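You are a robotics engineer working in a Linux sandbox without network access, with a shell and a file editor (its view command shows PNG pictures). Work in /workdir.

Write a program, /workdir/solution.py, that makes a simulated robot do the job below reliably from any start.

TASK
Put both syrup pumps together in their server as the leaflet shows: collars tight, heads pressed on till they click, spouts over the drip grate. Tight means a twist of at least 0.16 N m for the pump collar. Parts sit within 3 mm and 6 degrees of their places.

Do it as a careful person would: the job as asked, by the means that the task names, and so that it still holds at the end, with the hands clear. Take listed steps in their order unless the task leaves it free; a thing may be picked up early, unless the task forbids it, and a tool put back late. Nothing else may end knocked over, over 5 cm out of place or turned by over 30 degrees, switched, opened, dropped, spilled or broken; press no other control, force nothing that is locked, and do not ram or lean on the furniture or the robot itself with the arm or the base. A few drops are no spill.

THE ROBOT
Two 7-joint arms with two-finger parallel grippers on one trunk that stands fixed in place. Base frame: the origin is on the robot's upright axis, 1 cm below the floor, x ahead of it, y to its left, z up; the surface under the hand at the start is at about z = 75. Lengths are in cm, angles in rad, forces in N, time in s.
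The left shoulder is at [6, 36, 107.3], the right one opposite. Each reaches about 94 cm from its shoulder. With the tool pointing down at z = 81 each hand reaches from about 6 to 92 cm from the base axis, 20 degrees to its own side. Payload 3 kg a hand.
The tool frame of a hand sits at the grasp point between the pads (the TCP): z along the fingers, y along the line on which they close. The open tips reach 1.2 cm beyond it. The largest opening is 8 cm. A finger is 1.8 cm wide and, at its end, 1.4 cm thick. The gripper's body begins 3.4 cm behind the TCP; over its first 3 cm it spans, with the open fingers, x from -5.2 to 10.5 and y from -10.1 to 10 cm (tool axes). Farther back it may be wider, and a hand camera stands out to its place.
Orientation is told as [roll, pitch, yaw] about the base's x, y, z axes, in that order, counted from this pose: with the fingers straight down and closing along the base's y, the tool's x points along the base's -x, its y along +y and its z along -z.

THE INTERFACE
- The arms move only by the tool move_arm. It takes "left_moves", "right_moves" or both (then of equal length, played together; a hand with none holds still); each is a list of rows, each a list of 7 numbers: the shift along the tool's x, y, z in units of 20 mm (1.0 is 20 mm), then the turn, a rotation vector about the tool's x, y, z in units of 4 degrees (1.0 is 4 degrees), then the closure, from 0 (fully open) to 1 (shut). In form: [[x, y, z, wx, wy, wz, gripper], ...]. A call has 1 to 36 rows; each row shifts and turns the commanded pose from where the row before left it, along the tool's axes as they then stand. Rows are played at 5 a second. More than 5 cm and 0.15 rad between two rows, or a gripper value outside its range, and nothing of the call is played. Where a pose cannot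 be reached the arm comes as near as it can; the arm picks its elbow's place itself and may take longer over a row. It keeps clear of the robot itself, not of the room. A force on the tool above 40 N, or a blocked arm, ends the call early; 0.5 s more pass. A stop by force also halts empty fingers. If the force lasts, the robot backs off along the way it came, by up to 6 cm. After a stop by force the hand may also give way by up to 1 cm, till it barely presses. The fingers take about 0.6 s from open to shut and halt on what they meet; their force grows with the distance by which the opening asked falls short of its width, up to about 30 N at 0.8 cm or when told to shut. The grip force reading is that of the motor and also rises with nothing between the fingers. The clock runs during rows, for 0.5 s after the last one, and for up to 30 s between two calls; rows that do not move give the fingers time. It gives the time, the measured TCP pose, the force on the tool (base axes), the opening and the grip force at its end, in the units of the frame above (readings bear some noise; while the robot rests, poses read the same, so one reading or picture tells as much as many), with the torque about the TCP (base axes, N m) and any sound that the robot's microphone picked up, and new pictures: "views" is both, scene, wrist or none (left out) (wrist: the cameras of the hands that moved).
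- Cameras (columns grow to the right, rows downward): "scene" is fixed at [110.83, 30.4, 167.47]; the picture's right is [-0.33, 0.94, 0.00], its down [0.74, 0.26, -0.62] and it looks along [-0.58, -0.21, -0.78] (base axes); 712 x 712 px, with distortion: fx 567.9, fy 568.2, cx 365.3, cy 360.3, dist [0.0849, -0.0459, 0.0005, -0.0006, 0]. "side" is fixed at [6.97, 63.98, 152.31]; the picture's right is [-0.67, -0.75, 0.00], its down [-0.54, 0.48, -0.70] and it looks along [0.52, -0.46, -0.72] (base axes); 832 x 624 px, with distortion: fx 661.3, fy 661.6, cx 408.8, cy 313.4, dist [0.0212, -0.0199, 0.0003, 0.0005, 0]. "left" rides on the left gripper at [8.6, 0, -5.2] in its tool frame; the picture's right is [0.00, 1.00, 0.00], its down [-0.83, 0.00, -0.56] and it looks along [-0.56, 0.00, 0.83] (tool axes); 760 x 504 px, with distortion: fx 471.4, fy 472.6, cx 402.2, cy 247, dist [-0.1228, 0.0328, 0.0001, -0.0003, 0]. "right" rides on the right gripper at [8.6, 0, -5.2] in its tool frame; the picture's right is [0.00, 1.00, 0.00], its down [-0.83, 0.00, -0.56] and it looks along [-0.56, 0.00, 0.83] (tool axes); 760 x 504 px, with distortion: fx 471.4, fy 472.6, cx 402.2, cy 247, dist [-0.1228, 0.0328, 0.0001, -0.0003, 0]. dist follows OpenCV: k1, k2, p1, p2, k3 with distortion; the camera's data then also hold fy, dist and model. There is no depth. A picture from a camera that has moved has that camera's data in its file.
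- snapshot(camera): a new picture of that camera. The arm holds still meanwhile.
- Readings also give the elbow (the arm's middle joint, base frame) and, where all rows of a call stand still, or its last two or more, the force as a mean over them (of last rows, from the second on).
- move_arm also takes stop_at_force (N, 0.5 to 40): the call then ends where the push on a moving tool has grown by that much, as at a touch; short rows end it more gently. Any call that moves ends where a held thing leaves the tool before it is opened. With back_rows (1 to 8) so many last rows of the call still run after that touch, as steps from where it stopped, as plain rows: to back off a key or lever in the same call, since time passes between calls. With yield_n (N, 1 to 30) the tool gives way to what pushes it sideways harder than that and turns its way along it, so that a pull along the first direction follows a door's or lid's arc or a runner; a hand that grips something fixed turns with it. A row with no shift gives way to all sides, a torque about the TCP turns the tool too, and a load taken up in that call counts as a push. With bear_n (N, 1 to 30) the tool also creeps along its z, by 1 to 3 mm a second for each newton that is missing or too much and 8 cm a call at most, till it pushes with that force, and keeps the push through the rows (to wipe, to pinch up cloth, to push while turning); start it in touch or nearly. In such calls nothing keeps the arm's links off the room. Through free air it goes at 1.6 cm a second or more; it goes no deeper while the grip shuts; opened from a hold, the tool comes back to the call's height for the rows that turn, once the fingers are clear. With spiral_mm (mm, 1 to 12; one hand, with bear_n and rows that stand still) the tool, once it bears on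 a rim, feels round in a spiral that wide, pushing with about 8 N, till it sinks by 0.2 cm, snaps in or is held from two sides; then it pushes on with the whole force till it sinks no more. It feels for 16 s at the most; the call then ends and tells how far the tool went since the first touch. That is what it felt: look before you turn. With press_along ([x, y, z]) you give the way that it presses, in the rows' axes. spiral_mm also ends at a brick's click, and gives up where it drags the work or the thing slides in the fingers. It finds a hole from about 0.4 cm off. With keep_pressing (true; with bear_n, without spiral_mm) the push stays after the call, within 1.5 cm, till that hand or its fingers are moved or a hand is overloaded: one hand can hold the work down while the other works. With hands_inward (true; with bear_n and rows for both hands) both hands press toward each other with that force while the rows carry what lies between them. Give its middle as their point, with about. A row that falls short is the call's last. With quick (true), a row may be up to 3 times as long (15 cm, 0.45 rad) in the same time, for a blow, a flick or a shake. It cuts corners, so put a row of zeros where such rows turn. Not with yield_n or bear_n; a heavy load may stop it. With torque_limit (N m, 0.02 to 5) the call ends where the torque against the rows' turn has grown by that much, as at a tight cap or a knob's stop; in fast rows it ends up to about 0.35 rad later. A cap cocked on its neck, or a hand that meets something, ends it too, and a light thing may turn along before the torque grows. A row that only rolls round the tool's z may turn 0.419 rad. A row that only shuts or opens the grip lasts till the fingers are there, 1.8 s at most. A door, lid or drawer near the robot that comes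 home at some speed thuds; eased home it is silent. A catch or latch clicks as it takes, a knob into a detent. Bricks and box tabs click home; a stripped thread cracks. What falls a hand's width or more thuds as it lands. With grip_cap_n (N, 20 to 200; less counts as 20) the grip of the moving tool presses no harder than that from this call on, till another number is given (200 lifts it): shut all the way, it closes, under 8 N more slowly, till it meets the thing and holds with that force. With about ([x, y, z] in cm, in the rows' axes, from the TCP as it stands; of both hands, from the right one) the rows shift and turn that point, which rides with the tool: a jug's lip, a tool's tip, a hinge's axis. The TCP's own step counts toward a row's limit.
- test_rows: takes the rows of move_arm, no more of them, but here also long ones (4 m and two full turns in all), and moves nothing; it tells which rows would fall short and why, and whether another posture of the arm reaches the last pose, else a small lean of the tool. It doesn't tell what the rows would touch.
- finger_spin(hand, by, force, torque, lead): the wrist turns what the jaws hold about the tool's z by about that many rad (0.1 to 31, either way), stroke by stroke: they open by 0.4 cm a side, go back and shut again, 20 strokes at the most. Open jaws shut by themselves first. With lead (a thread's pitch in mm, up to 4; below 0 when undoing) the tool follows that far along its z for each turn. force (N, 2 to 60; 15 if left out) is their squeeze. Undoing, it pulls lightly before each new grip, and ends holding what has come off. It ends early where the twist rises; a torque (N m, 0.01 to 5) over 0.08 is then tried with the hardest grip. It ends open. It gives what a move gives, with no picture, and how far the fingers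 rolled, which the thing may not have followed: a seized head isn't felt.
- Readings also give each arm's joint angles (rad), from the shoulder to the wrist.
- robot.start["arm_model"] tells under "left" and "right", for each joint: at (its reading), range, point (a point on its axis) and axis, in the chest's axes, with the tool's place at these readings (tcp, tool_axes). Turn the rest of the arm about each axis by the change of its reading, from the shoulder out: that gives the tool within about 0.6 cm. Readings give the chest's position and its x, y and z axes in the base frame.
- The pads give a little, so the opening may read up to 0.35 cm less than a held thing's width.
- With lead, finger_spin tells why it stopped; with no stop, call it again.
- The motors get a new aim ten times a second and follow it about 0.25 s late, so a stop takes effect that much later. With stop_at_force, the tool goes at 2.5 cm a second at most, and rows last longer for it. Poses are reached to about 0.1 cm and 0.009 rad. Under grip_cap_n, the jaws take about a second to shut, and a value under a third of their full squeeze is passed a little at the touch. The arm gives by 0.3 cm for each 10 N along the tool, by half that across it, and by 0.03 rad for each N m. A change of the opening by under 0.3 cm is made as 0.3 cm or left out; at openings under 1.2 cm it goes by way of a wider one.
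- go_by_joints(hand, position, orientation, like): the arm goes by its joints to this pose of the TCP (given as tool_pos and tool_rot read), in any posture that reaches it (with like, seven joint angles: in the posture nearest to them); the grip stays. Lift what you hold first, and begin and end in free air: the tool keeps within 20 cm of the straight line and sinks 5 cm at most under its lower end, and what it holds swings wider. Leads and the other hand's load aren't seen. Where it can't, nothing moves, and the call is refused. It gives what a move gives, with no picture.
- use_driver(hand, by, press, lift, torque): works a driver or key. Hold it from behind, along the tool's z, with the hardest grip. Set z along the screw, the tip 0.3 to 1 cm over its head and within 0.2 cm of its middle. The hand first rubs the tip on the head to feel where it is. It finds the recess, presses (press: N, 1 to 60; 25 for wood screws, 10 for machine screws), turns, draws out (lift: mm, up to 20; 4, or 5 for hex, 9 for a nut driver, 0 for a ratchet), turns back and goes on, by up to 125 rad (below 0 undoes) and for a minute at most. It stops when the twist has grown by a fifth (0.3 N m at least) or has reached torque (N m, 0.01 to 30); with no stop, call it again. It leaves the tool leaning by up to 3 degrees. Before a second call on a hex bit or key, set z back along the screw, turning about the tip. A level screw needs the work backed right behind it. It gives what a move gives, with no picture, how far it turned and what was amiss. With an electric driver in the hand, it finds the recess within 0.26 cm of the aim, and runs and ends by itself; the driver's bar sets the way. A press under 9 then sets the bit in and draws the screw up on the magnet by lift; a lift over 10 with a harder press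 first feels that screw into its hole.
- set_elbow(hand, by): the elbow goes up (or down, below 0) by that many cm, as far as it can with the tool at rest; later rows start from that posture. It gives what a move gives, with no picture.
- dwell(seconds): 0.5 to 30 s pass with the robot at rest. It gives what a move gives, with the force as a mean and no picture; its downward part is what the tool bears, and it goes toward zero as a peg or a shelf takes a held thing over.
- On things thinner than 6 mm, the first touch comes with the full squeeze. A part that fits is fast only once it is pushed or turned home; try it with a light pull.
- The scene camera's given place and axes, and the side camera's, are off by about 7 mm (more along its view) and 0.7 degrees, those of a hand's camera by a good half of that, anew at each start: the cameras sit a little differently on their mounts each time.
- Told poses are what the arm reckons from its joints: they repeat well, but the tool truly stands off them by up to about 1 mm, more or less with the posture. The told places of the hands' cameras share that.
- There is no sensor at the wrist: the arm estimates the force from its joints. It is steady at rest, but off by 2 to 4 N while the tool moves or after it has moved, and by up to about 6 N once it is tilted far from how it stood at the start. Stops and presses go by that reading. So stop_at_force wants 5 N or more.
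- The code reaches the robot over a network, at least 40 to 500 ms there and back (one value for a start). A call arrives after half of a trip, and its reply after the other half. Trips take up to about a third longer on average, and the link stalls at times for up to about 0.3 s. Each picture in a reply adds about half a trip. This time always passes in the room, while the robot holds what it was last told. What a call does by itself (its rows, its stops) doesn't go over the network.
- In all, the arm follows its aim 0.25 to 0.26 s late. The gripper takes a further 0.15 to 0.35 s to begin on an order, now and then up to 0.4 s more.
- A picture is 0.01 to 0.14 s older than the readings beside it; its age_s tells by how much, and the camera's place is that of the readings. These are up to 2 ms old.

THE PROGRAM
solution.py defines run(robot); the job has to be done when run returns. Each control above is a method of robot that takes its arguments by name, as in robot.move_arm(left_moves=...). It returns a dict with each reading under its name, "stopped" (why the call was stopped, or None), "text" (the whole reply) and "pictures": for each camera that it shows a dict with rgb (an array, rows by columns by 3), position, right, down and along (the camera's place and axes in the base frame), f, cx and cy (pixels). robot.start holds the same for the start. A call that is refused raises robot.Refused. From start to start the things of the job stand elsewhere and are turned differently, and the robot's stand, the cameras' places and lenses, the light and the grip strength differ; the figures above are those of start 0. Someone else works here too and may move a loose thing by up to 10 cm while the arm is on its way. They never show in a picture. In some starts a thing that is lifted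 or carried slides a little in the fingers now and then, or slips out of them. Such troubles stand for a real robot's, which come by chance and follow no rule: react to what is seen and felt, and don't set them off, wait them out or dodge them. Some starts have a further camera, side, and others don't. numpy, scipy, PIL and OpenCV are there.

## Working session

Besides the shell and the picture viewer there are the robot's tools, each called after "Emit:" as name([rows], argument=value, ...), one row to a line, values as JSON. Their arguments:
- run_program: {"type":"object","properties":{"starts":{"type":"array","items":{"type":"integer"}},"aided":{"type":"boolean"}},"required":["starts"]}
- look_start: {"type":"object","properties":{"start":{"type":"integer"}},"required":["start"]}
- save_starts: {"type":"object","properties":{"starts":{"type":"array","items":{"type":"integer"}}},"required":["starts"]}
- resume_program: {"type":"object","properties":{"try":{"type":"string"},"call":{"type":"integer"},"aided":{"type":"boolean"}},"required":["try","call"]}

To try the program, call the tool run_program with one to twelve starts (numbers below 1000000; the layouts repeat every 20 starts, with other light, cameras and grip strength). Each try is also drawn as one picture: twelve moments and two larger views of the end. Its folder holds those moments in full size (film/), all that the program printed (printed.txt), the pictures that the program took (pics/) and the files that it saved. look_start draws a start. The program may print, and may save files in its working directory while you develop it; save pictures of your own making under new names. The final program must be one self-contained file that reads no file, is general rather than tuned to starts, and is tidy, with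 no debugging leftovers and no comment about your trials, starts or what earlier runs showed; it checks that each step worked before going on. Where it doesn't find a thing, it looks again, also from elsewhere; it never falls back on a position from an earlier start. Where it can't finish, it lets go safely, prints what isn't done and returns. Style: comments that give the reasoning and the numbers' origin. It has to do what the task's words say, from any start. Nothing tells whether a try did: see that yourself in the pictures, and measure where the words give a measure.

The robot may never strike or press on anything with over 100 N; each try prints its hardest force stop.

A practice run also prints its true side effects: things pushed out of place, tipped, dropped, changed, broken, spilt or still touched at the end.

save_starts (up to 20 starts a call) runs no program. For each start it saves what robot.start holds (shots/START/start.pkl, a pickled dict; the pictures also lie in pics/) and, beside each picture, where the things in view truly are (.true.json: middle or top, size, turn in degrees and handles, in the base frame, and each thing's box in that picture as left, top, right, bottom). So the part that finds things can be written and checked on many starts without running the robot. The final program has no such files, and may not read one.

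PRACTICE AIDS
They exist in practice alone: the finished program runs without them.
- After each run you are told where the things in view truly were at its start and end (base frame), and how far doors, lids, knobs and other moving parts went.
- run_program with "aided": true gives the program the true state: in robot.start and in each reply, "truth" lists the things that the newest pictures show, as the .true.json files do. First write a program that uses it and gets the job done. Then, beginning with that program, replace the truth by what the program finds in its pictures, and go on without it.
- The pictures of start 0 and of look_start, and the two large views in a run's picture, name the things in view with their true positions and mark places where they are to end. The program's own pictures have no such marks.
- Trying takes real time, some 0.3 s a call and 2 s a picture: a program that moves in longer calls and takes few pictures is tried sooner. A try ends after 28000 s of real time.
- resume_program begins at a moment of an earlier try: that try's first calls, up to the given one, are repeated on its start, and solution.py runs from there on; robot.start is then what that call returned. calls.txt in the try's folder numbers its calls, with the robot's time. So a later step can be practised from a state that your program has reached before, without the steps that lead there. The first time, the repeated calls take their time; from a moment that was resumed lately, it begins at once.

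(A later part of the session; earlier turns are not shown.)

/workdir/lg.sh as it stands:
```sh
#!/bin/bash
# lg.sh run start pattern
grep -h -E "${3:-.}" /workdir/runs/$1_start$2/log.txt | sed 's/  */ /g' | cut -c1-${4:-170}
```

Emit:
run_program(starts=[110,111,112,113,114,115,116,117,118,119], aided=true)

```text
start 110: the program ran to its end; ended at 1208 s after 695 calls; force stops 0; side effects: none; picture: runs/042_start110/film.png
truly, at the start (base frame, cm): syrup server middle [56.3, -11.0, 79.4], turned -112.0 degrees; drip grate middle [33.4, -12.7, 74.7], turned -80.0 degrees; pump barrel middle [56.4, 17.8, 79.6], turned -4.0 degrees; valve ball middle [65.9, -33.9, 74.6], turned 66.0 degrees; pump spring middle [55.7, -29.9, 76.9], turned 145.0 degrees; pump plunger middle [69.0, -38.9, 78.2], turned -119.0 degrees; pump barrel middle [62.0, 31.4, 79.6], turned -156.0 degrees; valve ball middle [70.9, -29.6, 74.6], turned 0.0 degrees; pump spring middle [48.5, -40.9, 76.9], turned 15.0 degrees; pump plunger middle [33.5, -36.0, 78.2], turned 4.0 degrees; pump collar middle [35.0, 3.0, 74.9], turned -134.0 degrees; pump head middle [40.1, 14.8, 75.2], turned -167.0 degrees; pump collar middle [41.5, 33.5, 74.9], turned 2.0 degrees; pump head middle [32.3, 29.8, 75.2], turned -1.0 degrees; drying board middle [51.8, -36.0, 74.8], turned -89.0 degrees; syrup pump leaflet middle [83.7, -27.3, 87.1], turned -91.0 degrees
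truly, at the end (base frame, cm): syrup server middle [56.3, -10.9, 79.4], turned -112.0 degrees; drip grate middle [50.9, -8.7, 75.6], turned -112.0 degrees; pump barrel middle [61.8, -7.1, 81.4], turned -23.0 degrees; valve ball middle [61.9, -7.2, 77.6], turned 69.0 degrees; pump spring middle [57.6, -17.4, 81.3], turned 137.0 degrees; pump plunger middle [61.8, -7.1, 87.9], turned -129.0 degrees; pump barrel middle [57.7, -17.5, 81.4], turned -113.0 degrees; valve ball middle [57.6, -17.5, 77.6], turned 4.0 degrees; pump spring middle [61.9, -7.1, 81.3], turned 7.0 degrees; pump plunger middle [57.7, -17.5, 87.9], turned -3.0 degrees; pump collar middle [57.7, -17.5, 86.6], turned -157.0 degrees; pump head middle [58.0, -5.5, 92.5], turned -113.0 degrees; pump collar middle [61.8, -7.1, 86.6], turned -10.0 degrees; pump head middle [53.8, -15.9, 92.4], turned -112.0 degrees; applesauce cup middle [42.5, -67.3, 75.5], turned -89.0 degrees; breakfast box right front ear middle [38.8, -84.9, 74.0], turned to -0.0 degrees (shut 90.0, open 0.0)
truly, parts that move: breakfast box right front ear turns from 90 (shut) to 0 (open) degrees: -0 at the start, -0 to -0 on the way, -0 at the end
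[346 p66] collar: the collar is not seen where it was
[691 p101] Both pumps are put together.

start 111: the program ran to its end; ended at 1506 s after 815 calls; force stops 0; side effects: none; picture: runs/042_start111/film.png
truly, at the start (base frame, cm): syrup server middle [80.5, 25.4, 79.2], turned -65.0 degrees; drip grate middle [52.4, 12.4, 74.5], turned -98.0 degrees; pump barrel middle [55.2, 56.5, 79.4], turned 11.0 degrees; valve ball middle [56.7, -12.0, 74.4], turned -101.0 degrees; pump spring middle [61.6, -23.6, 74.7], turned 180.0 degrees; pump plunger middle [52.5, -22.9, 78.0], turned 126.0 degrees; pump barrel middle [69.4, 50.7, 79.4], turned -174.0 degrees; valve ball middle [46.4, -18.3, 74.4], turned 108.0 degrees; pump spring middle [71.4, -7.2, 76.6], turned -13.0 degrees; pump plunger middle [52.9, -3.4, 78.0], turned 66.0 degrees; pump collar middle [69.2, 6.6, 74.7], turned 9.0 degrees; pump head middle [53.7, 30.7, 75.0], turned 83.0 degrees; pump collar middle [89.2, 46.2, 74.7], turned -93.0 degrees; pump head middle [59.0, 39.1, 75.0], turned 59.0 degrees; drying board middle [70.5, -12.9, 74.6], turned -89.0 degrees
truly, at the end (base frame, cm): syrup server middle [80.5, 25.4, 79.2], turned -65.0 degrees; drip grate middle [75.2, 22.8, 75.4], turned -64.0 degrees; pump barrel middle [86.1, 22.0, 81.2], turned 115.0 degrees; pump spring middle [86.0, 22.0, 81.0], turned 96.0 degrees; pump plunger middle [86.1, 21.9, 87.7], turned -29.0 degrees; pump barrel middle [81.4, 32.0, 81.2], turned -156.0 degrees; pump spring middle [81.4, 32.0, 81.0], turned -18.0 degrees; pump plunger middle [81.4, 32.0, 87.7], turned 62.0 degrees; pump collar middle [81.4, 32.0, 86.3], turned -1.0 degrees; pump head middle [77.7, 30.2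, 92.3], turned -64.0 degrees; pump collar middle [86.1, 22.0, 86.3], turned -112.0 degrees; pump head middle [82.3, 20.2, 92.2], turned -66.0 degrees
truly, parts that move: breakfast box inner wall turns from 90 (shut) to 0 (open) degrees: 0 at the start, 0 to 0 on the way, 0 at the end
[191 p41] ball: the ball is no longer between the fingers
[811 p104] Both pumps are put together.

start 112: the program ran to its end; ended at 1177 s after 632 calls; force stops 0; side effects: none; picture: runs/042_start112/film.png
truly, at the start (base frame, cm): syrup server middle [52.7, 12.0, 79.5], turned -94.0 degrees; drip grate middle [34.7, 16.0, 74.8], turned -89.0 degrees; pump barrel middle [60.0, 34.0, 79.7], turned -86.0 degrees; valve ball middle [70.8, 5.9, 74.7], turned 118.0 degrees; pump spring middle [35.8, -12.4, 76.2], turned -119.0 degrees; pump plunger middle [56.8, -30.0, 78.3], turned 168.0 degrees; pump barrel middle [74.4, 45.0, 79.7], turned 138.0 degrees; valve ball middle [51.0, -26.6, 74.7], turned -73.0 degrees; pump spring middle [68.7, -12.6, 76.2], turned -66.0 degrees; pump plunger middle [72.9, 0.4, 78.3], turned 63.0 degrees; pump collar middle [69.3, 25.1, 75.0], turned -20.0 degrees; pump head middle [39.2, 34.0, 75.3], turned -152.0 degrees; pump collar middle [61.9, 51.1, 75.0], turned -168.0 degrees; pump head middle [37.6, 52.8, 75.3], turned -172.0 degrees; syrup pump leaflet middle [87.4, -11.6, 87.2], turned -90.0 degrees; drying board middle [53.8, -14.7, 74.9], turned -90.0 degrees
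truly, at the end (base frame, cm): syrup server middle [52.7, 12.0, 79.5], turned -94.0 degrees; drip grate middle [46.9, 12.5, 75.7], turned -95.0 degrees; pump barrel middle [56.0, 6.1, 81.5], turned -95.0 degrees; valve ball middle [55.9, 6.1, 77.7], turned 82.0 degrees; pump spring middle [56.7, 17.3, 81.4], turned -124.0 degrees; pump plunger middle [56.0, 6.1, 88.0], turned -151.0 degrees; pump barrel middle [56.8, 17.3, 81.5], turned 175.0 degrees; valve ball middle [56.9, 17.3, 77.7], turned -78.0 degrees; pump spring middle [56.0, 6.2, 81.4], turned -42.0 degrees; pump plunger middle [56.8, 17.3, 88.0], turned 57.0 degrees; pump collar middle [56.0, 6.1, 86.7], turned -26.0 degrees; pump head middle [52.7, 17.7, 92.5], turned -95.0 degrees; pump collar middle [56.8, 17.3, 86.7], turned 157.0 degrees; pump head middle [51.8, 6.4, 92.5], turned -93.0 degrees; breakfast box right side middle [39.6, -75.1, 74.1], turned to 0.0 degrees (shut 90.0, open 0.0); breakfast box right front ear middle [39.7, -63.3, 74.1], turned to -0.0 degrees (shut 90.0, open 0.0)
truly, parts that move: breakfast box inner wall turns from 90 (shut) to 0 (open) degrees: 0 at the start, 0 to 0 on the way, 0 at the end; breakfast box right side turns from 90 (shut) to 0 (open) degrees: 0 at the start, 0 to 0 on the way, 0 at the end; breakfast box right front ear turns from 90 (shut) to 0 (open) degrees: -0 at the start, -0 to -0 on the way, -0 at the end; breakfast box wall top turns from 90 (shut) to 0 (open) degrees: -0 at the start, -0 to -0 on the way, -0 at the end
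[628 p96] Both pumps are put together.

start 113: the program ran to its end; ended at 739 s after 423 calls; force stops 0; side effects: sy ball1 on the floor; picture: runs/042_start113/film.png
truly, at the start (base frame, cm): syrup server middle [46.6, 10.2, 78.8], turned -90.0 degrees; drip grate middle [27.4, 8.8, 74.1], turned -88.0 degrees; pump barrel middle [67.3, 25.5, 79.0], turned 28.0 degrees; valve ball middle [61.6, -14.5, 74.0], turned -57.0 degrees; pump spring middle [34.6, -9.0, 75.4], turned -53.0 degrees; pump plunger middle [61.9, -22.2, 77.6], turned 76.0 degrees; pump barrel middle [50.2, 38.5, 79.0], turned -56.0 degrees; valve ball middle [28.4, -23.9, 74.0], turned 155.0 degrees; pump spring middle [62.1, 0.2, 75.4], turned -123.0 degrees; pump plunger middle [28.2, -9.1, 77.6], turned 112.0 degrees; pump collar middle [54.4, 49.9, 74.3], turned -95.0 degrees; pump head middle [27.4, 31.9, 74.5], turned 6.0 degrees; pump collar middle [38.9, 32.9, 74.3], turned 63.0 degrees; pump head middle [28.9, 44.3, 74.5], turned 112.0 degrees; drying board middle [46.5, -20.4, 74.2], turned -88.0 degrees; syrup pump leaflet middle [78.9, -15.6, 86.4], turned -90.0 degrees
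truly, at the end (base frame, cm): syrup server middle [46.6, 10.2, 78.8], turned -90.0 degrees; drip grate middle [40.8, 10.3, 75.0], turned -91.0 degrees; pump barrel middle [50.2, 4.6, 80.8], turned 90.0 degrees; valve ball middle [59.6, 1.1, 74.0], turned -26.0 degrees; pump spring middle [34.6, -9.0, 75.4], turned -53.0 degrees; pump plunger middle [61.9, -22.2, 77.6], turned 76.0 degrees; pump barrel middle [50.3, 15.8, 80.8], turned -90.0 degrees; valve ball middle [10.2, 27.7, 0.0], turned -148.0 degrees; pump spring middle [62.1, 0.2, 75.4], turned -123.0 degrees; pump plunger middle [28.2, -9.1, 77.6], turned 112.0 degrees; pump collar middle [54.4, 49.9, 74.3], turned -95.0 degrees; pump head middle [27.4, 31.9, 74.5], turned 6.0 degrees; pump collar middle [38.9, 32.9, 74.3], turned 63.0 degrees; pump head middle [28.9, 44.3, 74.5], turned 112.0 degrees; breakfast box right front ear middle [33.8, -69.3, 73.3], turned to -0.0 degrees (shut 90.0, open 0.0); breakfast box right side middle [34.2, -81.1, 73.3], turned to 0.0 degrees (shut 90.0, open 0.0)
truly, parts that move: breakfast box right side turns from 90 (shut) to 0 (open) degrees: 0 at the start, 0 to 0 on the way, 0 at the end; breakfast box right front ear turns from 90 (shut) to 0 (open) degrees: -0 at the start, -0 to -0 on the way, -0 at the end; breakfast box inner wall turns from 90 (shut) to 0 (open) degrees: 0 at the start, 0 to 0 on the way, 0 at the end; breakfast box left front ear turns from 90 (shut) to 0 (open) degrees: -0 at the start, -0 to -0 on the way, -0 at the end
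[105 p24] barrel: the barrel is no longer between the fingers
[166 p36] barrel: the barrel was put down to be taken anew
[214 p44] ball: the ball is no longer between the fingers
[236 p49] ball: the ball is no longer between the fingers
[260 p54] ball: the ball is no longer between the fingers
[419 p103] Stopped: the ball is nowhere to be seen. Not done: ball, ball, spring, spring, plunger, plunger, collar, collar, head, head.

start 114: the program ran to its end; ended at 807 s after 465 calls; force stops 0; side effects: none; picture: runs/042_start114/film.png
truly, at the start (base frame, cm): syrup server middle [54.6, 6.3, 80.0], turned -84.0 degrees; drip grate middle [38.2, 5.9, 75.3], turned -85.0 degrees; pump barrel middle [74.7, 33.7, 80.2], turned 161.0 degrees; valve ball middle [42.9, -13.1, 75.2], turned -13.0 degrees; pump spring middle [73.6, -7.3, 76.6], turned -4.0 degrees; pump plunger middle [70.7, -29.4, 78.8], turned -109.0 degrees; pump barrel middle [58.7, 45.3, 80.2], turned 26.0 degrees; valve ball middle [59.2, -32.4, 75.2], turned 13.0 degrees; pump spring middle [41.4, -8.5, 76.6], turned 147.0 degrees; pump plunger middle [69.7, 4.9, 78.8], turned -169.0 degrees; pump collar middle [42.4, 51.8, 75.5], turned -177.0 degrees; pump head middle [38.6, 27.9, 75.7], turned -43.0 degrees; pump collar middle [56.3, 34.9, 75.5], turned -84.0 degrees; pump head middle [41.5, 40.1, 75.7], turned 92.0 degrees; drying board middle [59.0, -19.4, 75.4], turned -85.0 degrees; syrup pump leaflet middle [88.2, -9.7, 87.6], turned -81.0 degrees
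truly, at the end (base frame, cm): syrup server middle [54.6, 6.3, 80.0], turned -84.0 degrees; drip grate middle [48.7, 5.7, 76.2], turned -84.0 degrees; pump barrel middle [58.8, 1.2, 82.0], turned -84.0 degrees; valve ball middle [57.5, 12.3, 78.2], turned 102.0 degrees; pump spring middle [73.6, -7.3, 76.6], turned -4.0 degrees; pump plunger middle [70.7, -29.4, 78.8], turned -109.0 degrees; pump barrel middle [57.6, 12.3, 82.0], turned 6.0 degrees; valve ball middle [85.5, -58.9, 75.2], turned -54.0 degrees; pump spring middle [41.4, -8.5, 76.6], turned 147.0 degrees; pump plunger middle [69.7, 4.9, 78.8], turned -169.0 degrees; pump collar middle [42.4, 51.8, 75.5], turned -177.0 degrees; pump head middle [38.6, 27.9, 75.7], turned -43.0 degrees; pump collar middle [56.3, 34.9, 75.5], turned -84.0 degrees; pump head middle [41.5, 40.1, 75.7], turned 92.0 degrees
truly, parts that move: breakfast box right front ear turns from 90 (shut) to 0 (open) degrees: -0 at the start, -0 to -0 on the way, -0 at the end
[152 p33] barrel: the barrel is no longer between the fingers
[176 p38] barrel: the barrel is no longer between the fingers
[206 p44] barrel: the barrel was put down to be taken anew
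[284 p57] ball: the ball is no longer between the fingers
[300 p61] ball: the ball is not seen where it was
[461 p110] Stopped: the ball is nowhere to be seen. Not done: ball, spring, spring, plunger, plunger, collar, collar, head, head.

start 115: the program ran to its end; ended at 1409 s after 718 calls; force stops 0; side effects: none; picture: runs/042_start115/film.png
truly, at the start (base frame, cm): syrup server middle [58.7, 4.1, 78.6], turned -111.0 degrees; drip grate middle [35.3, 0.0, 73.9], turned -89.0 degrees; pump barrel middle [49.6, 40.4, 78.8], turned -8.0 degrees; valve ball middle [31.4, -31.9, 73.8], turned 161.0 degrees; pump spring middle [48.5, -11.6, 74.1], turned 175.0 degrees; pump plunger middle [59.8, -16.1, 78.2], turned -65.0 degrees; pump barrel middle [70.0, 25.4, 78.8], turned -79.0 degrees; valve ball middle [66.4, -14.0, 73.8], turned -127.0 degrees; pump spring middle [61.4, -35.8, 74.1], turned -172.0 degrees; pump plunger middle [37.9, -15.1, 77.4], turned 29.0 degrees; pump collar middle [52.0, 29.4, 74.1], turned 25.0 degrees; pump head middle [39.8, 29.0, 74.4], turned 74.0 degrees; pump collar middle [60.1, 30.5, 74.1], turned 166.0 degrees; pump head middle [48.8, 49.8, 74.4], turned 85.0 degrees; drying board middle [52.1, -23.2, 74.0], turned -92.0 degrees; syrup pump leaflet middle [83.1, -22.9, 86.3], turned -98.0 degrees
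truly, at the end (base frame, cm): syrup server middle [58.8, 4.1, 78.6], turned -111.0 degrees; drip grate middle [53.3, 6.1, 74.8], turned -111.0 degrees; pump barrel middle [60.2, -2.5, 80.6], turned -22.0 degrees; valve ball middle [60.2, -2.5, 76.8], turned 145.0 degrees; pump spring middle [60.2, -2.6, 80.5], turned 83.0 degrees; pump plunger middle [64.2, 8.0, 87.1], turned -71.0 degrees; pump barrel middle [64.3, 8.0, 80.6], turned -112.0 degrees; valve ball middle [64.3, 7.9, 76.8], turned -57.0 degrees; pump spring middle [64.2, 7.9, 80.5], turned -55.0 degrees; pump plunger middle [60.2, -2.5, 87.1], turned 23.0 degrees; pump collar middle [60.2, -2.5, 85.8], turned 18.0 degrees; pump head middle [60.3, 9.5, 91.6], turned -111.0 degrees; pump collar middle [64.3, 8.0, 85.8], turned 159.0 degrees; pump head middle [56.3, -0.9, 91.6], turned -112.0 degrees; breakfast box right front ear middle [34.9, -70.0, 73.2], turned to -0.0 degrees (shut 90.0, open 0.0); breakfast box right side middle [34.0, -81.7, 73.2], turned to 0.0 degrees (shut 90.0, open 0.0)
truly, parts that move: breakfast box right front ear turns from 90 (shut) to 0 (open) degrees: -0 at the start, -0 to -0 on the way, -0 at the end; breakfast box right side turns from 90 (shut) to 0 (open) degrees: 0 at the start, 0 to 0 on the way, 0 at the end; breakfast box inner wall turns from 90 (shut) to 0 (open) degrees: 0 at the start, 0 to 0 on the way, 0 at the end
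[129 p27] barrel: the barrel is not seen where it was
[302 p59] spring: the spring can't be brought to its place in this grip
[714 p107] Both pumps are put together.

start 116: the program ran to its end; ended at 494 s after 265 calls; force stops 0; side effects: none; picture: runs/042_start116/film.png
truly, at the start (base frame, cm): syrup server middle [53.3, -0.7, 79.1], turned -91.0 degrees; drip grate middle [33.6, -12.2, 74.4], turned 92.0 degrees; pump barrel middle [75.9, 8.7, 79.3], turned 10.0 degrees; valve ball middle [59.3, -25.9, 75.1], turned 9.0 degrees; pump spring middle [67.6, 0.0, 75.7], turned 22.0 degrees; pump plunger middle [53.1, -16.2, 77.9], turned 171.0 degrees; pump barrel middle [81.4, 23.3, 79.3], turned -174.0 degrees; valve ball middle [40.8, -30.6, 74.3], turned 37.0 degrees; pump spring middle [47.1, -45.0, 75.7], turned -54.0 degrees; pump plunger middle [44.8, -15.8, 77.9], turned -20.0 degrees; pump collar middle [51.7, 19.1, 74.6], turned 144.0 degrees; pump head middle [41.4, 23.7, 74.9], turned 49.0 degrees; pump collar middle [39.3, 40.4, 74.6], turned 144.0 degrees; pump head middle [60.1, 33.0, 74.9], turned 100.0 degrees; syrup pump leaflet middle [81.8, -23.4, 86.8], turned -88.0 degrees; drying board middle [54.3, -29.6, 74.5], turned -98.0 degrees
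truly, at the end (base frame, cm): syrup server middle [53.3, -0.7, 79.1], turned -91.0 degrees; drip grate middle [47.4, -0.6, 75.3], turned 89.0 degrees; pump barrel middle [57.0, 4.8, 81.1], turned -1.0 degrees; valve ball middle [57.0, -6.4, 77.3], turned 8.0 degrees; pump spring middle [67.5, -5.8, 74.6], turned -1.0 degrees; pump plunger middle [53.1, -16.2, 77.9], turned 171.0 degrees; pump barrel middle [56.9, -6.4, 81.1], turned 178.0 degrees; valve ball middle [57.1, 4.8, 77.3], turned 36.0 degrees; pump spring middle [57.1, 4.8, 80.9], turned -55.0 degrees; pump plunger middle [44.8, -15.8, 77.9], turned -20.0 degrees; pump collar middle [51.7, 19.1, 74.6], turned 144.0 degrees; pump head middle [41.4, 23.7, 74.9], turned 49.0 degrees; pump collar middle [39.3, 40.4, 74.6], turned 144.0 degrees; pump head middle [60.1, 33.0, 74.9], turned 100.0 degrees; breakfast box right front ear middle [33.1, -76.4, 73.6], turned to -0.0 degrees (shut 90.0, open 0.0); applesauce cup middle [38.6, -59.2, 75.2], turned -95.0 degrees
truly, parts that move: breakfast box right front ear turns from 90 (shut) to 0 (open) degrees: -0 at the start, -0 to -0 on the way, -0 at the end; breakfast box right side turns from 90 (shut) to 0 (open) degrees: 0 at the start, 0 to 0 on the way, 0 at the end
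[249 p51] spring: the spring is no longer between the fingers
[261 p54] spring: no hand can get at the spring
[261 p54] spring: no hand can get at the spring
[261 p54] spring: no hand can get at the spring
[261 p54] spring: no hand can get at the spring
[261 p54] spring: no hand can get at the spring
[261 p54] spring: no hand can get at the spring
[261 p54] spring: no hand can get at the spring
[261 p54] spring: no hand can get at the spring
[261 p54] spring: no hand can get at the spring
[261 p54] spring: no hand can get at the spring
[261 p54] spring: no hand can get at the spring
[261 p54] spring: no hand can get at the spring
[261 p54] spring: no hand can get at the spring
[261 p54] Stopped: the spring could not be fitted. Not done: spring, plunger, plunger, collar, collar, head, head.

start 117: the program ran to its end; ended at 762 s after 397 calls; force stops 0; side effects: sy ball0 on the floor; picture: runs/042_start117/film.png
truly, at the start (base frame, cm): syrup server middle [56.1, 0.2, 79.9], turned -99.0 degrees; drip grate middle [33.7, -7.0, 75.2], turned 81.0 degrees; pump barrel middle [66.7, 20.2, 80.1], turned -138.0 degrees; valve ball middle [28.2, -29.6, 75.1], turned -26.0 degrees; pump spring middle [55.0, -16.6, 76.6], turned 84.0 degrees; pump plunger middle [42.5, -12.3, 75.3], turned -10.0 degrees; pump barrel middle [64.9, 35.1, 80.1], turned -123.0 degrees; valve ball middle [40.1, -9.9, 75.1], turned 69.0 degrees; pump spring middle [29.0, -25.8, 76.6], turned 1.0 degrees; pump plunger middle [63.3, -26.8, 78.7], turned 58.0 degrees; pump collar middle [43.3, 20.4, 75.4], turned 83.0 degrees; pump head middle [38.9, 33.9, 75.7], turned -179.0 degrees; pump collar middle [51.3, 25.7, 75.4], turned -165.0 degrees; pump head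 middle [54.5, 37.6, 75.7], turned 170.0 degrees; syrup pump leaflet middle [81.4, -23.0, 87.6], turned -91.0 degrees; drying board middle [47.0, -29.3, 75.3], turned -101.0 degrees
truly, at the end (base frame, cm): syrup server middle [56.1, 0.2, 79.9], turned -99.0 degrees; drip grate middle [50.4, 1.1, 76.1], turned 81.0 degrees; pump barrel middle [60.6, 5.1, 81.9], turned -99.0 degrees; valve ball middle [50.7, -162.2, 1.1], turned -38.0 degrees; pump spring middle [55.0, -16.6, 76.6], turned 84.0 degrees; pump plunger middle [42.5, -12.3, 75.3], turned -10.0 degrees; pump barrel middle [58.8, -5.9, 81.9], turned -99.0 degrees; valve ball middle [60.6, 5.1, 78.1], turned -69.0 degrees; pump spring middle [29.0, -25.8, 76.6], turned 1.0 degrees; pump plunger middle [63.3, -26.8, 78.7], turned 58.0 degrees; pump collar middle [43.3, 20.4, 75.4], turned 83.0 degrees; pump head middle [38.9, 33.9, 75.7], turned -179.0 degrees; pump collar middle [51.3, 25.7, 75.4], turned -165.0 degrees; pump head middle [54.5, 37.6, 75.7], turned 170.0 degrees; breakfast box right front ear middle [30.9, -76.8, 74.5], turned to -0.0 degrees (shut 90.0, open 0.0); applesauce cup middle [36.4, -59.6, 76.0], turned -95.0 degrees
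truly, parts that move: breakfast box right side turns from 90 (shut) to 0 (open) degrees: 0 at the start, 0 to 0 on the way, 0 at the end; breakfast box right front ear turns from 90 (shut) to 0 (open) degrees: -0 at the start, -0 to -0 on the way, -0 at the end; breakfast box inner wall turns from 90 (shut) to 0 (open) degrees: -0 at the start, -0 to -0 on the way, -0 at the end
[63 p17] grate: the grate is no longer between the fingers
[232 p49] ball: the ball is no longer between the fingers
[393 p98] Stopped: the ball is nowhere to be seen. Not done: ball, spring, spring, plunger, plunger, collar, collar, head, head.

start 118: the program ran to its end; ended at 1504 s after 739 calls; force stops 0; side effects: none; picture: runs/042_start118/film.png
truly, at the start (base frame, cm): syrup server middle [58.0, -2.7, 80.2], turned 177.0 degrees; drip grate middle [35.7, 0.2, 75.5], turned -94.0 degrees; pump barrel middle [61.8, 14.6, 80.4], turned 71.0 degrees; valve ball middle [27.2, 1.7, 75.4], turned 22.0 degrees; pump spring middle [49.4, -21.9, 76.8], turned 36.0 degrees; pump plunger middle [56.5, -42.8, 79.8], turned 15.0 degrees; pump barrel middle [61.8, 33.9, 80.4], turned -10.0 degrees; valve ball middle [55.2, -34.9, 76.2], turned 74.0 degrees; pump spring middle [29.9, -14.4, 76.8], turned 91.0 degrees; pump plunger middle [65.1, -22.1, 79.0], turned 41.0 degrees; pump collar middle [51.8, 21.8, 75.7], turned -93.0 degrees; pump head middle [36.4, 18.0, 76.0], turned -169.0 degrees; pump collar middle [40.9, 28.5, 75.7], turned 26.0 degrees; pump head middle [75.4, 12.4, 76.0], turned 79.0 degrees; syrup pump leaflet middle [78.7, -37.8, 87.9], turned -91.0 degrees; drying board middle [49.3, -34.7, 75.6], turned -91.0 degrees
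truly, at the end (base frame, cm): syrup server middle [58.0, -2.6, 80.2], turned 177.0 degrees; drip grate middle [58.2, 3.2, 76.4], turned -2.0 degrees; pump barrel middle [63.4, -6.6, 82.2], turned 87.0 degrees; valve ball middle [63.5, -6.6, 78.4], turned 22.0 degrees; pump spring middle [52.3, -6.1, 82.0], turned 47.0 degrees; pump plunger middle [63.5, -6.6, 88.7], turned 9.0 degrees; pump barrel middle [52.2, -6.1, 82.2], turned 86.0 degrees; valve ball middle [52.2, -6.1, 78.4], turned 93.0 degrees; pump spring middle [63.4, -6.6, 82.0], turned 88.0 degrees; pump plunger middle [52.2, -6.0, 88.7], turned 36.0 degrees; pump collar middle [52.2, -6.1, 87.3], turned -97.0 degrees; pump head middle [52.4, -1.9, 93.2], turned 177.0 degrees; pump collar middle [63.4, -6.6, 87.3], turned 22.0 degrees; pump head middle [63.7, -2.4, 93.2], turned 177.0 degrees; applesauce cup middle [37.1, -63.9, 76.3], turned -94.0 degrees; breakfast box right front ear middle [31.9, -81.2, 74.7], turned to -0.0 degrees (shut 90.0, open 0.0)
truly, parts that move: breakfast box right front ear turns from 90 (shut) to 0 (open) degrees: -0 at the start, -0 to -0 on the way, -0 at the end
[119 p27] barrel: the barrel is no longer between the fingers
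[178 p39] barrel: the barrel was put down to be taken anew
[735 p108] Both pumps are put together.

start 119: the program ran to its end; ended at 1150 s after 634 calls; force stops 0; side effects: none; picture: runs/042_start119/film.png
truly, at the start (base frame, cm): syrup server middle [53.4, 11.4, 80.3], turned 175.0 degrees; drip grate middle [34.9, 6.6, 75.6], turned 93.0 degrees; pump barrel middle [64.4, 30.3, 80.5], turned -80.0 degrees; valve ball middle [35.0, -6.8, 75.5], turned -104.0 degrees; pump spring middle [36.8, -18.8, 77.0], turned -138.0 degrees; pump plunger middle [63.8, -4.1, 79.1], turned -82.0 degrees; pump barrel middle [43.2, 51.6, 80.5], turned 4.0 degrees; valve ball middle [42.3, -7.1, 75.5], turned 89.0 degrees; pump spring middle [48.9, -7.6, 77.0], turned -111.0 degrees; pump plunger middle [49.1, -18.6, 79.9], turned 107.0 degrees; pump collar middle [65.6, 48.7, 75.8], turned -159.0 degrees; pump head middle [32.6, 28.2, 76.1], turned 47.0 degrees; pump collar middle [53.0, 34.2, 75.8], turned -75.0 degrees; pump head middle [31.4, 44.3, 76.1], turned 169.0 degrees; drying board middle [51.5, -21.0, 75.7], turned -89.0 degrees; syrup pump leaflet middle [81.5, -11.5, 88.0], turned -88.0 degrees
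truly, at the end (base frame, cm): syrup server middle [53.5, 11.4, 80.3], turned 175.0 degrees; drip grate middle [54.0, 17.2, 76.5], turned -5.0 degrees; pump barrel middle [58.7, 7.2, 82.3], turned -96.0 degrees; valve ball middle [58.7, 7.3, 78.5], turned -104.0 degrees; pump spring middle [58.6, 7.2, 82.2], turned -145.0 degrees; pump plunger middle [47.5, 8.2, 88.8], turned -87.0 degrees; pump barrel middle [47.6, 8.2, 82.3], turned -6.0 degrees; valve ball middle [47.6, 8.2, 78.5], turned 89.0 degrees; pump spring middle [47.6, 8.1, 82.2], turned -118.0 degrees; pump plunger middle [58.7, 7.2, 88.8], turned 100.0 degrees; pump collar middle [58.7, 7.2, 87.5], turned -165.0 degrees; pump head middle [59.1, 11.4, 93.3], turned 174.0 degrees; pump collar middle [47.6, 8.2, 87.5], turned -80.0 degrees; pump head middle [47.9, 12.3, 93.3], turned 176.0 degrees; breakfast box right front ear middle [37.0, -66.4, 74.9], turned to -0.0 degrees (shut 90.0, open 0.0); breakfast box right side middle [37.4, -78.1, 74.9], turned to 0.0 degrees (shut 90.0, open 0.0)
truly, parts that move: breakfast box right front ear turns from 90 (shut) to 0 (open) degrees: -0 at the start, -0 to -0 on the way, -0 at the end; breakfast box right side turns from 90 (shut) to 0 (open) degrees: 0 at the start, 0 to 0 on the way, 0 at the end; breakfast box inner wall turns from 90 (shut) to 0 (open) degrees: 0 at the start, 0 to 0 on the way, 0 at the end; breakfast box wall top turns from 90 (shut) to 0 (open) degrees: -0 at the start, -0 to -0 on the way, -0 at the end; breakfast box left front ear turns from 90 (shut) to 0 (open) degrees: -0 at the start, -0 to -0 on the way, -0 at the end
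[444 p74] collar: the server is not seen where it was
[630 p100] Both pumps are put together.
```

```bash
cd /workdir; cat o1.txt | cut -c1-190 | awk '{print}' | head -50; cat t42.py | cut -c1-250
```

```text
041_109 missing [] wrong [] weak (0.24, 0.65, 'barrel1') (0.26, 0.66, 'leaflet') (0.45, 0.58, 'board') false (0.13, 0.34, 'server1')
041_108 missing [] wrong [] weak (0.17, 0.44, 'barrel1') (0.17, 0.47, 'leaflet1') (0.24, 0.38, 'ball') false (0.13, 0.29, 'head')
041_107 missing [] wrong [] weak (0.2, 0.63, 'plunger') (0.22, 0.45, 'spring') (0.22, 0.45, 'spring') false (0.14, 0.33, 'head')
041_106 missing [] wrong [] weak (0.19, 0.68, 'plunger') (0.26, 0.54, 'ball') (0.26, 0.54, 'ball') false (0.17, 0.39, 'head')
041_105 missing [] wrong [] weak (0.14, 0.62, 'plunger') (0.18, 0.65, 'ball') (0.23, 0.48, 'plunger') false (0.11, 0.3, 'plunger')
041_104 missing [] wrong [] weak (0.23, 0.66, 'leaflet') (0.24, 0.75, 'leaflet1') (0.42, 0.59, 'board1') false (0.14, 0.4, 'server1')
041_103 missing [] wrong [] weak (0.24, 0.59, 'leaflet1') (0.25, 0.5, 'server1') (0.3, 0.45, 'board1') false (0.12, 0.28, 'head')
041_102 missing [] wrong [] weak (0.15, 0.37, 'spring') (0.24, 0.68, 'ball') (0.15, 0.37, 'spring') false (0.12, 0.31, 'server1')
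041_101 missing [] wrong [] weak (0.26, 0.67, 'plunger') (0.27, 0.52, 'ball') (0.27, 0.52, 'ball') false (0.13, 0.33, 'plunger')
041_100 missing [] wrong [] weak (0.27, 0.67, 'leaflet') (0.28, 0.63, 'ball') (0.36, 0.52, 'board') false (0.13, 0.3, 'head')
039_76 missing [] wrong [] weak (0.26, 0.56, 'ball') (0.26, 0.62, 'leaflet') (0.26, 0.56, 'ball') false (0.11, 0.32, 'plunger')
040_69 missing [] wrong [] weak (0.2, 0.51, 'leaflet1') (0.27, 0.69, 'leaflet') (0.35, 0.49, 'board1') false (0.12, 0.34, 'plunger')
038_66 missing [] wrong [] weak (0.13, 0.63, 'plunger') (0.25, 0.59, 'ball') (0.42, 0.58, 'board1') false (0.14, 0.37, 'head')
040_63 missing [] wrong [] weak (0.27, 0.67, 'leaflet') (0.32, 0.66, 'ball') (0.46, 0.62, 'board') false (0.14, 0.3, 'head')
038_61 missing [] wrong [] weak (0.23, 0.56, 'ball') (0.27, 0.59, 'server1') (0.36, 0.52, 'board1') false (0.13, 0.35, 'head')
035_59 missing [] wrong [] weak (0.22, 0.64, 'plunger') (0.24, 0.64, 'ball') (0.37, 0.51, 'board1') false (0.16, 0.35, 'head')
035_58 missing [] wrong [] weak (0.21, 0.48, 'barrel1') (0.21, 0.48, 'barrel1') (0.26, 0.45, 'ball') false (0.25, 0.5, 'head')
035_57 missing [] wrong [] weak (0.23, 0.57, 'ball') (0.26, 0.61, 'leaflet') (0.35, 0.47, 'plunger') false (0.13, 0.29, 'head')
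035_56 missing [] wrong [] weak (0.24, 0.56, 'leaflet') (0.3, 0.54, 'ball') (0.3, 0.54, 'ball') false (0.11, 0.31, 'plunger')
035_49 missing [] wrong [] weak (0.28, 0.72, 'leaflet') (0.33, 0.71, 'plunger') (0.44, 0.58, 'board') false (0.15, 0.37, 'plunger')
035_44 missing [] wrong [] weak (0.21, 0.59, 'ball') (0.23, 0.6, 'plunger') (0.37, 0.54, 'board1') false (0.11, 0.35, 'head')
035_43 missing [] wrong [] weak (0.24, 0.61, 'leaflet1') (0.29, 0.66, 'leaflet') (0.44, 0.6, 'board') false (0.13, 0.28, 'head')
035_42 missing [] wrong [] weak (0.15, 0.33, 'spring') (0.25, 0.64, 'ball') (0.15, 0.33, 'spring') false (0.11, 0.3, 'head')
031_39 missing [] wrong [] weak (0.22, 0.63, 'ball') (0.24, 0.65, 'plunger') (0.45, 0.59, 'board') false (0.15, 0.32, 'head')
031_38 missing [] wrong [] weak (0.23, 0.68, 'plunger') (0.26, 0.48, 'ball') (0.26, 0.48, 'ball') false (0.24, 0.48, 'head')
031_37 missing [] wrong [] weak (0.22, 0.47, 'barrel1') (0.23, 0.59, 'ball') (0.22, 0.47, 'barrel1') false (0.13, 0.3, 'head')
031_36 missing [] wrong [] weak (0.25, 0.58, 'leaflet') (0.29, 0.55, 'barrel1') (0.31, 0.53, 'ball') false (0.12, 0.3, 'server1')
031_35 missing [] wrong [] weak (0.24, 0.46, 'spring') (0.26, 0.63, 'ball') (0.24, 0.46, 'spring') false (0.1, 0.28, 'server1')
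031_34 missing [] wrong [] weak (0.16, 0.42, 'barrel1') (0.21, 0.49, 'barrel1') (0.16, 0.42, 'barrel1') false (0.12, 0.34, 'server1')
031_33 missing [] wrong [] weak (0.27, 0.62, 'ball') (0.28, 0.6, 'server1') (0.28, 0.6, 'server1') false (0.12, 0.21, 'head')
031_32 missing [] wrong [] weak (0.2, 0.61, 'ball') (0.21, 0.57, 'leaflet1') (0.33, 0.47, 'board1') false (0.14, 0.37, 'head')
031_29 missing [] wrong [] weak (0.25, 0.72, 'barrel1') (0.28, 0.69, 'leaflet') (0.43, 0.57, 'board1') false (0.16, 0.65, 'ball')
031_24 missing [] wrong [] weak (0.2, 0.54, 'leaflet1') (0.24, 0.49, 'server1') (0.26, 0.39, 'board1') false (0.11, 0.35, 'head')
031_23 missing [] wrong [] weak (0.29, 0.66, 'ball') (0.29, 0.72, 'leaflet') (0.45, 0.6, 'board') false (0.14, 0.3, 'head')
031_22 missing [] wrong [] weak (0.12, 0.35, 'spring') (0.21, 0.64, 'ball') (0.12, 0.35, 'spring') false (0.12, 0.31, 'server1')
025_11 missing [] wrong [] weak (0.16, 0.63, 'barrel1') (0.2, 0.61, 'leaflet') (0.29, 0.47, 'spring') false (0.08, 0.21, 'server1')
025_10 missing [] wrong [] weak (0.18, 0.47, 'spring') (0.22, 0.66, 'plunger') (0.25, 0.41, 'leaflet1') false (0.1, 0.29, 'server1')
025_9 missing [] wrong [] weak (0.26, 0.66, 'leaflet1') (0.28, 0.54, 'ball') (0.33, 0.54, 'ball') false (0.15, 0.36, 'plunger')
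025_8 missing [] wrong [] weak (0.17, 0.43, 'leaflet') (0.18, 0.65, 'plunger') (0.22, 0.38, 'ball') false (0.13, 0.3, 'head')
025_7 missing [] wrong [] weak (0.19, 0.38, 'spring') (0.21, 0.61, 'plunger') (0.19, 0.38, 'spring') false (0.14, 0.33, 'head')
025_6 missing [] wrong [] weak (0.15, 0.57, 'plunger') (0.19, 0.47, 'server1') (0.19, 0.47, 'server1') false (0.15, 0.35, 'head')
025_5 missing [] wrong [] weak (0.12, 0.57, 'plunger') (0.19, 0.64, 'ball') (0.25, 0.51, 'plunger') false (0.13, 0.36, 'server1')
022_4 missing [] wrong [] weak (0.22, 0.61, 'ball') (0.22, 0.63, 'leaflet1') (0.34, 0.49, 'board1') false (0.11, 0.37, 'head')
020_3 missing [] wrong [] weak (0.27, 0.65, 'leaflet') (0.29, 0.63, 'ball') (0.44, 0.6, 'board') false (0.13, 0.28, 'head')
025_2 missing [] wrong [] weak (0.16, 0.38, 'spring') (0.23, 0.65, 'ball') (0.16, 0.38, 'spring') false (0.11, 0.3, 'server1')
025_1 missing [] wrong [] weak (0.24, 0.64, 'plunger') (0.25, 0.51, 'ball') (0.25, 0.51, 'ball') false (0.13, 0.32, 'head')
import re,glob,sys
for f in sorted(glob.glob(f'runs/{sys.argv[1]}*/log.txt')):
    L=open(f).read().split('\n')
    for i,l in enumerate(L):
        if 'no longer' in l:
            a=[x for x in L[:i] if '] pick ' in x][-1]; c=[x for x in L[:i] if '] picked ' in x][-1]; b=[x for x in L[i:] if '] pick ' in x][:1]
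            print(f[9:-8],re.sub(' +',' ',a.split('] ',1)[1][5:]+c.split()[0]+' '+c.split()[-1]+'N |'+L[i-1][:100]+' -> '+(b[0].split('] ',1)[1][5:] if b else '')))
```

```bash
cd /workdir; for s in 111 113 114 117; do echo == $s; ./lg.sh 042 $s 'ball' 150 | head -24; done; head -c 600 runs/042_start117/calls.txt; echo; sed -n '222,236p' runs/042_start117/calls.txt | cut -c1-200
```

```text
== 111
[152 p34] ===== ball (-5.6, 3.7) 305.0
[152 p34] pick ball left [ 46.31 -18.31 73.5 ] lean 0.0 
[163 p36] picked ball [-0.01 -0.09 0.1 ] a0.0 t0/0 25.1
[167 p37] load ball None [ 0.04 -0.01 0.11] a0.0 t1/0 -> [ 0.04 -0.01 0.11] a0.0 t1/0
[170 p38] load ball None [-0.04 -0.02 0.04] a0.0 t1/0 -> [-0.04 -0.02 0.04] a0.0 t1/0
[178 p39] ===== ball (5.6, 3.7) 346.3
[178 p39] pick ball left [ 56.7 -11.96 73.5 ] lean 0.2 
[189 p41] picked ball [-0.01 0.07 0.1 ] a0.0 t0/0 24.9
[191 p41] ! ball: the ball is no longer between the fingers
[201 p44] found ball p42 [69.51 3.55 1.09] [-0.09 -0.05 -0.1 ] a0.0 t68/0
[201 p44] pick ball left [69.51 3.55 73.5 ] lean 0.2 
[212 p46] picked ball [ 0.15 -0.06 0.08] a0.0 t68/0 25.4
[216 p47] load ball None [ 0.12 -0.02 0.01] a0.0 t68/0 -> [ 0.12 -0.02 0.01] a0.0 t68/0
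[219 p48] load ball None [0.23 0. 0.06] a0.0 t69/0 -> [0.23 0. 0.06] a0.0 t69/0
== 113
[201 p42] ===== ball (-5.6, 3.7) 379.3
[201 p42] pick ball left [ 61.57 -14.47 73.09] lean 0.0 
[212 p44] picked ball [-0.11 0.04 0.11] a0.0 t0/0 38.2
[214 p44] ! ball: the ball is no longer between the fingers
[224 p47] found ball p45 [59.57 1.08 1.09] [-0.03 -0.02 -0.11] a0.0 t74/0
[224 p47] pick ball left [ 28.3 -23.88 73.09] lean 0.2 
[235 p49] picked ball [-0.03 0. 0.12] a0.0 t0/0 38.2
[236 p49] ! ball: the ball is no longer between the fingers
[247 p52] found ball p50 [ 28.33 -27.15 1.09] [ 0.03 0.15 -0.11] a0.0 t151/0
[247 p52] pick ball left [ 28.33 -27.15 73.09] lean 0.6 
[258 p54] picked ball [-0.11 0.16 0.06] a0.0 t151/0 38.4
[260 p54] ! ball: the ball is no longer between the fingers
[419 p103] LOST ball p55
[419 p103] ! Stopped: the ball is nowhere to be seen. Not done: ball, ball, spring, spring, plunger, plunger, collar, collar, head, head.
== 114
[239 p50] ===== ball (-5.6, 3.7) 429.0
[239 p50] pick ball left [ 42.87 -13.11 74.25] lean 0.0 
[253 p52] picked ball [-0.06 0.01 0.15] a0.0 t0/0 30.1
[257 p53] load ball None [0.03 0.04 0.15] a0.0 t0/0 -> [0.03 0.04 0.15] a0.0 t0/0
[260 p54] load ball None [0.01 0.02 0.15] a0.0 t0/0 -> [0.01 0.02 0.15] a0.0 t0/0
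[268 p55] ===== ball (5.6, 3.7) 474.0
[268 p55] pick ball right [ 59.14 -32.36 74.25] lean 0.0 
[282 p57] picked ball [0.06 0.03 0.15] a0.0 t0/0 29.7
[284 p57] ! ball: the ball is no longer between the fingers
[295 p60] found ball p58 [66.86 11.58 1.09] [ 9.36 -0.72 -3.15] a0.0 t136/0
[300 p61] ! ball: the ball is not seen where it was
[461 p110] LOST ball p62
[461 p110] ! Stopped: the ball is nowhere to be seen. Not done: ball, spring, spring, plunger, plunger, collar, collar, head, head.
== 117
[190 p42] ===== ball (-5.6, 3.7) 385.8
[190 p42] pick ball left [40.05 -9.94 74.16] lean 0.0 
[201 p44] picked ball [-0.08 -0.01 0.14] a0.0 t0/0 22.3
[205 p45] load ball None [-0.03 -0.01 0.16] a0.0 t0/0 -> [-0.03 -0.01 0.16] a0.0 t0/0
[208 p46] load ball None [-0.13 -0.05 0.14] a0.0 t0/0 -> [-0.13 -0.05 0.14] a0.0 t0/0
[216 p47] ===== ball (5.6, 3.7) 429.5
[216 p47] pick ball right [ 28.09 -29.55 74.16] lean 0.8 
[229 p49] picked ball [-0.06 -0.06 0.14] a0.0 t0/0 23.0
[232 p49] ! ball: the ball is no longer between the fingers
[393 p98] LOST ball p50
[393 p98] ! Stopped: the ball is nowhere to be seen. Not done: ball, spring, spring, plunger, plunger, collar, collar, head, head.
1 0.2 s snapshot
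2 0.8 s snapshot
3 3.9 s go_by_joints
4 6.7 s go_by_joints
5 10.6 s go_by_joints
6 12.1 s dwell
7 12.4 s snapshot
8 14.7 s go_by_joints
9 16.2 s dwell
10 16.5 s snapshot
11 19.6 s go_by_joints
12 21.0 s dwell
13 21.4 s snapshot
14 24.4 s go_by_joints
15 25.9 s dwell
16 26.3 s snapshot
17 29.1 s go_by_joints
18 30.6 s dwell
19 30.9 s snapshot
20 33.7 s go_by_joints
21 35.3 s dwell
22 35.6 s snapshot
23 39.2 s go_by_joints
24 40.7 s dwell
25 41.1 s snapshot
26 44.1 s go_by_joints
27 46.9 s go_by_joints
28 49.7 s go_by_joints
29 51.1 s dwell
30 51.5 s snapshot
31 53.8 s go_by_joi
222 443.3 s snapshot
223 449.2 s go_by_joints
224 451.1 s move_arm
225 452.6 s dwell
226 453.0 s snapshot
227 454.4 s move_arm
228 457.6 s move_arm
229 459.3 s move_arm
230 461.9 s move_arm
231 464.1 s go_by_joints
232 466.0 s go_by_joints
233 467.5 s move_arm
234 469.4 s move_arm
235 471.8 s go_by_joints
236 473.2 s dwell
```

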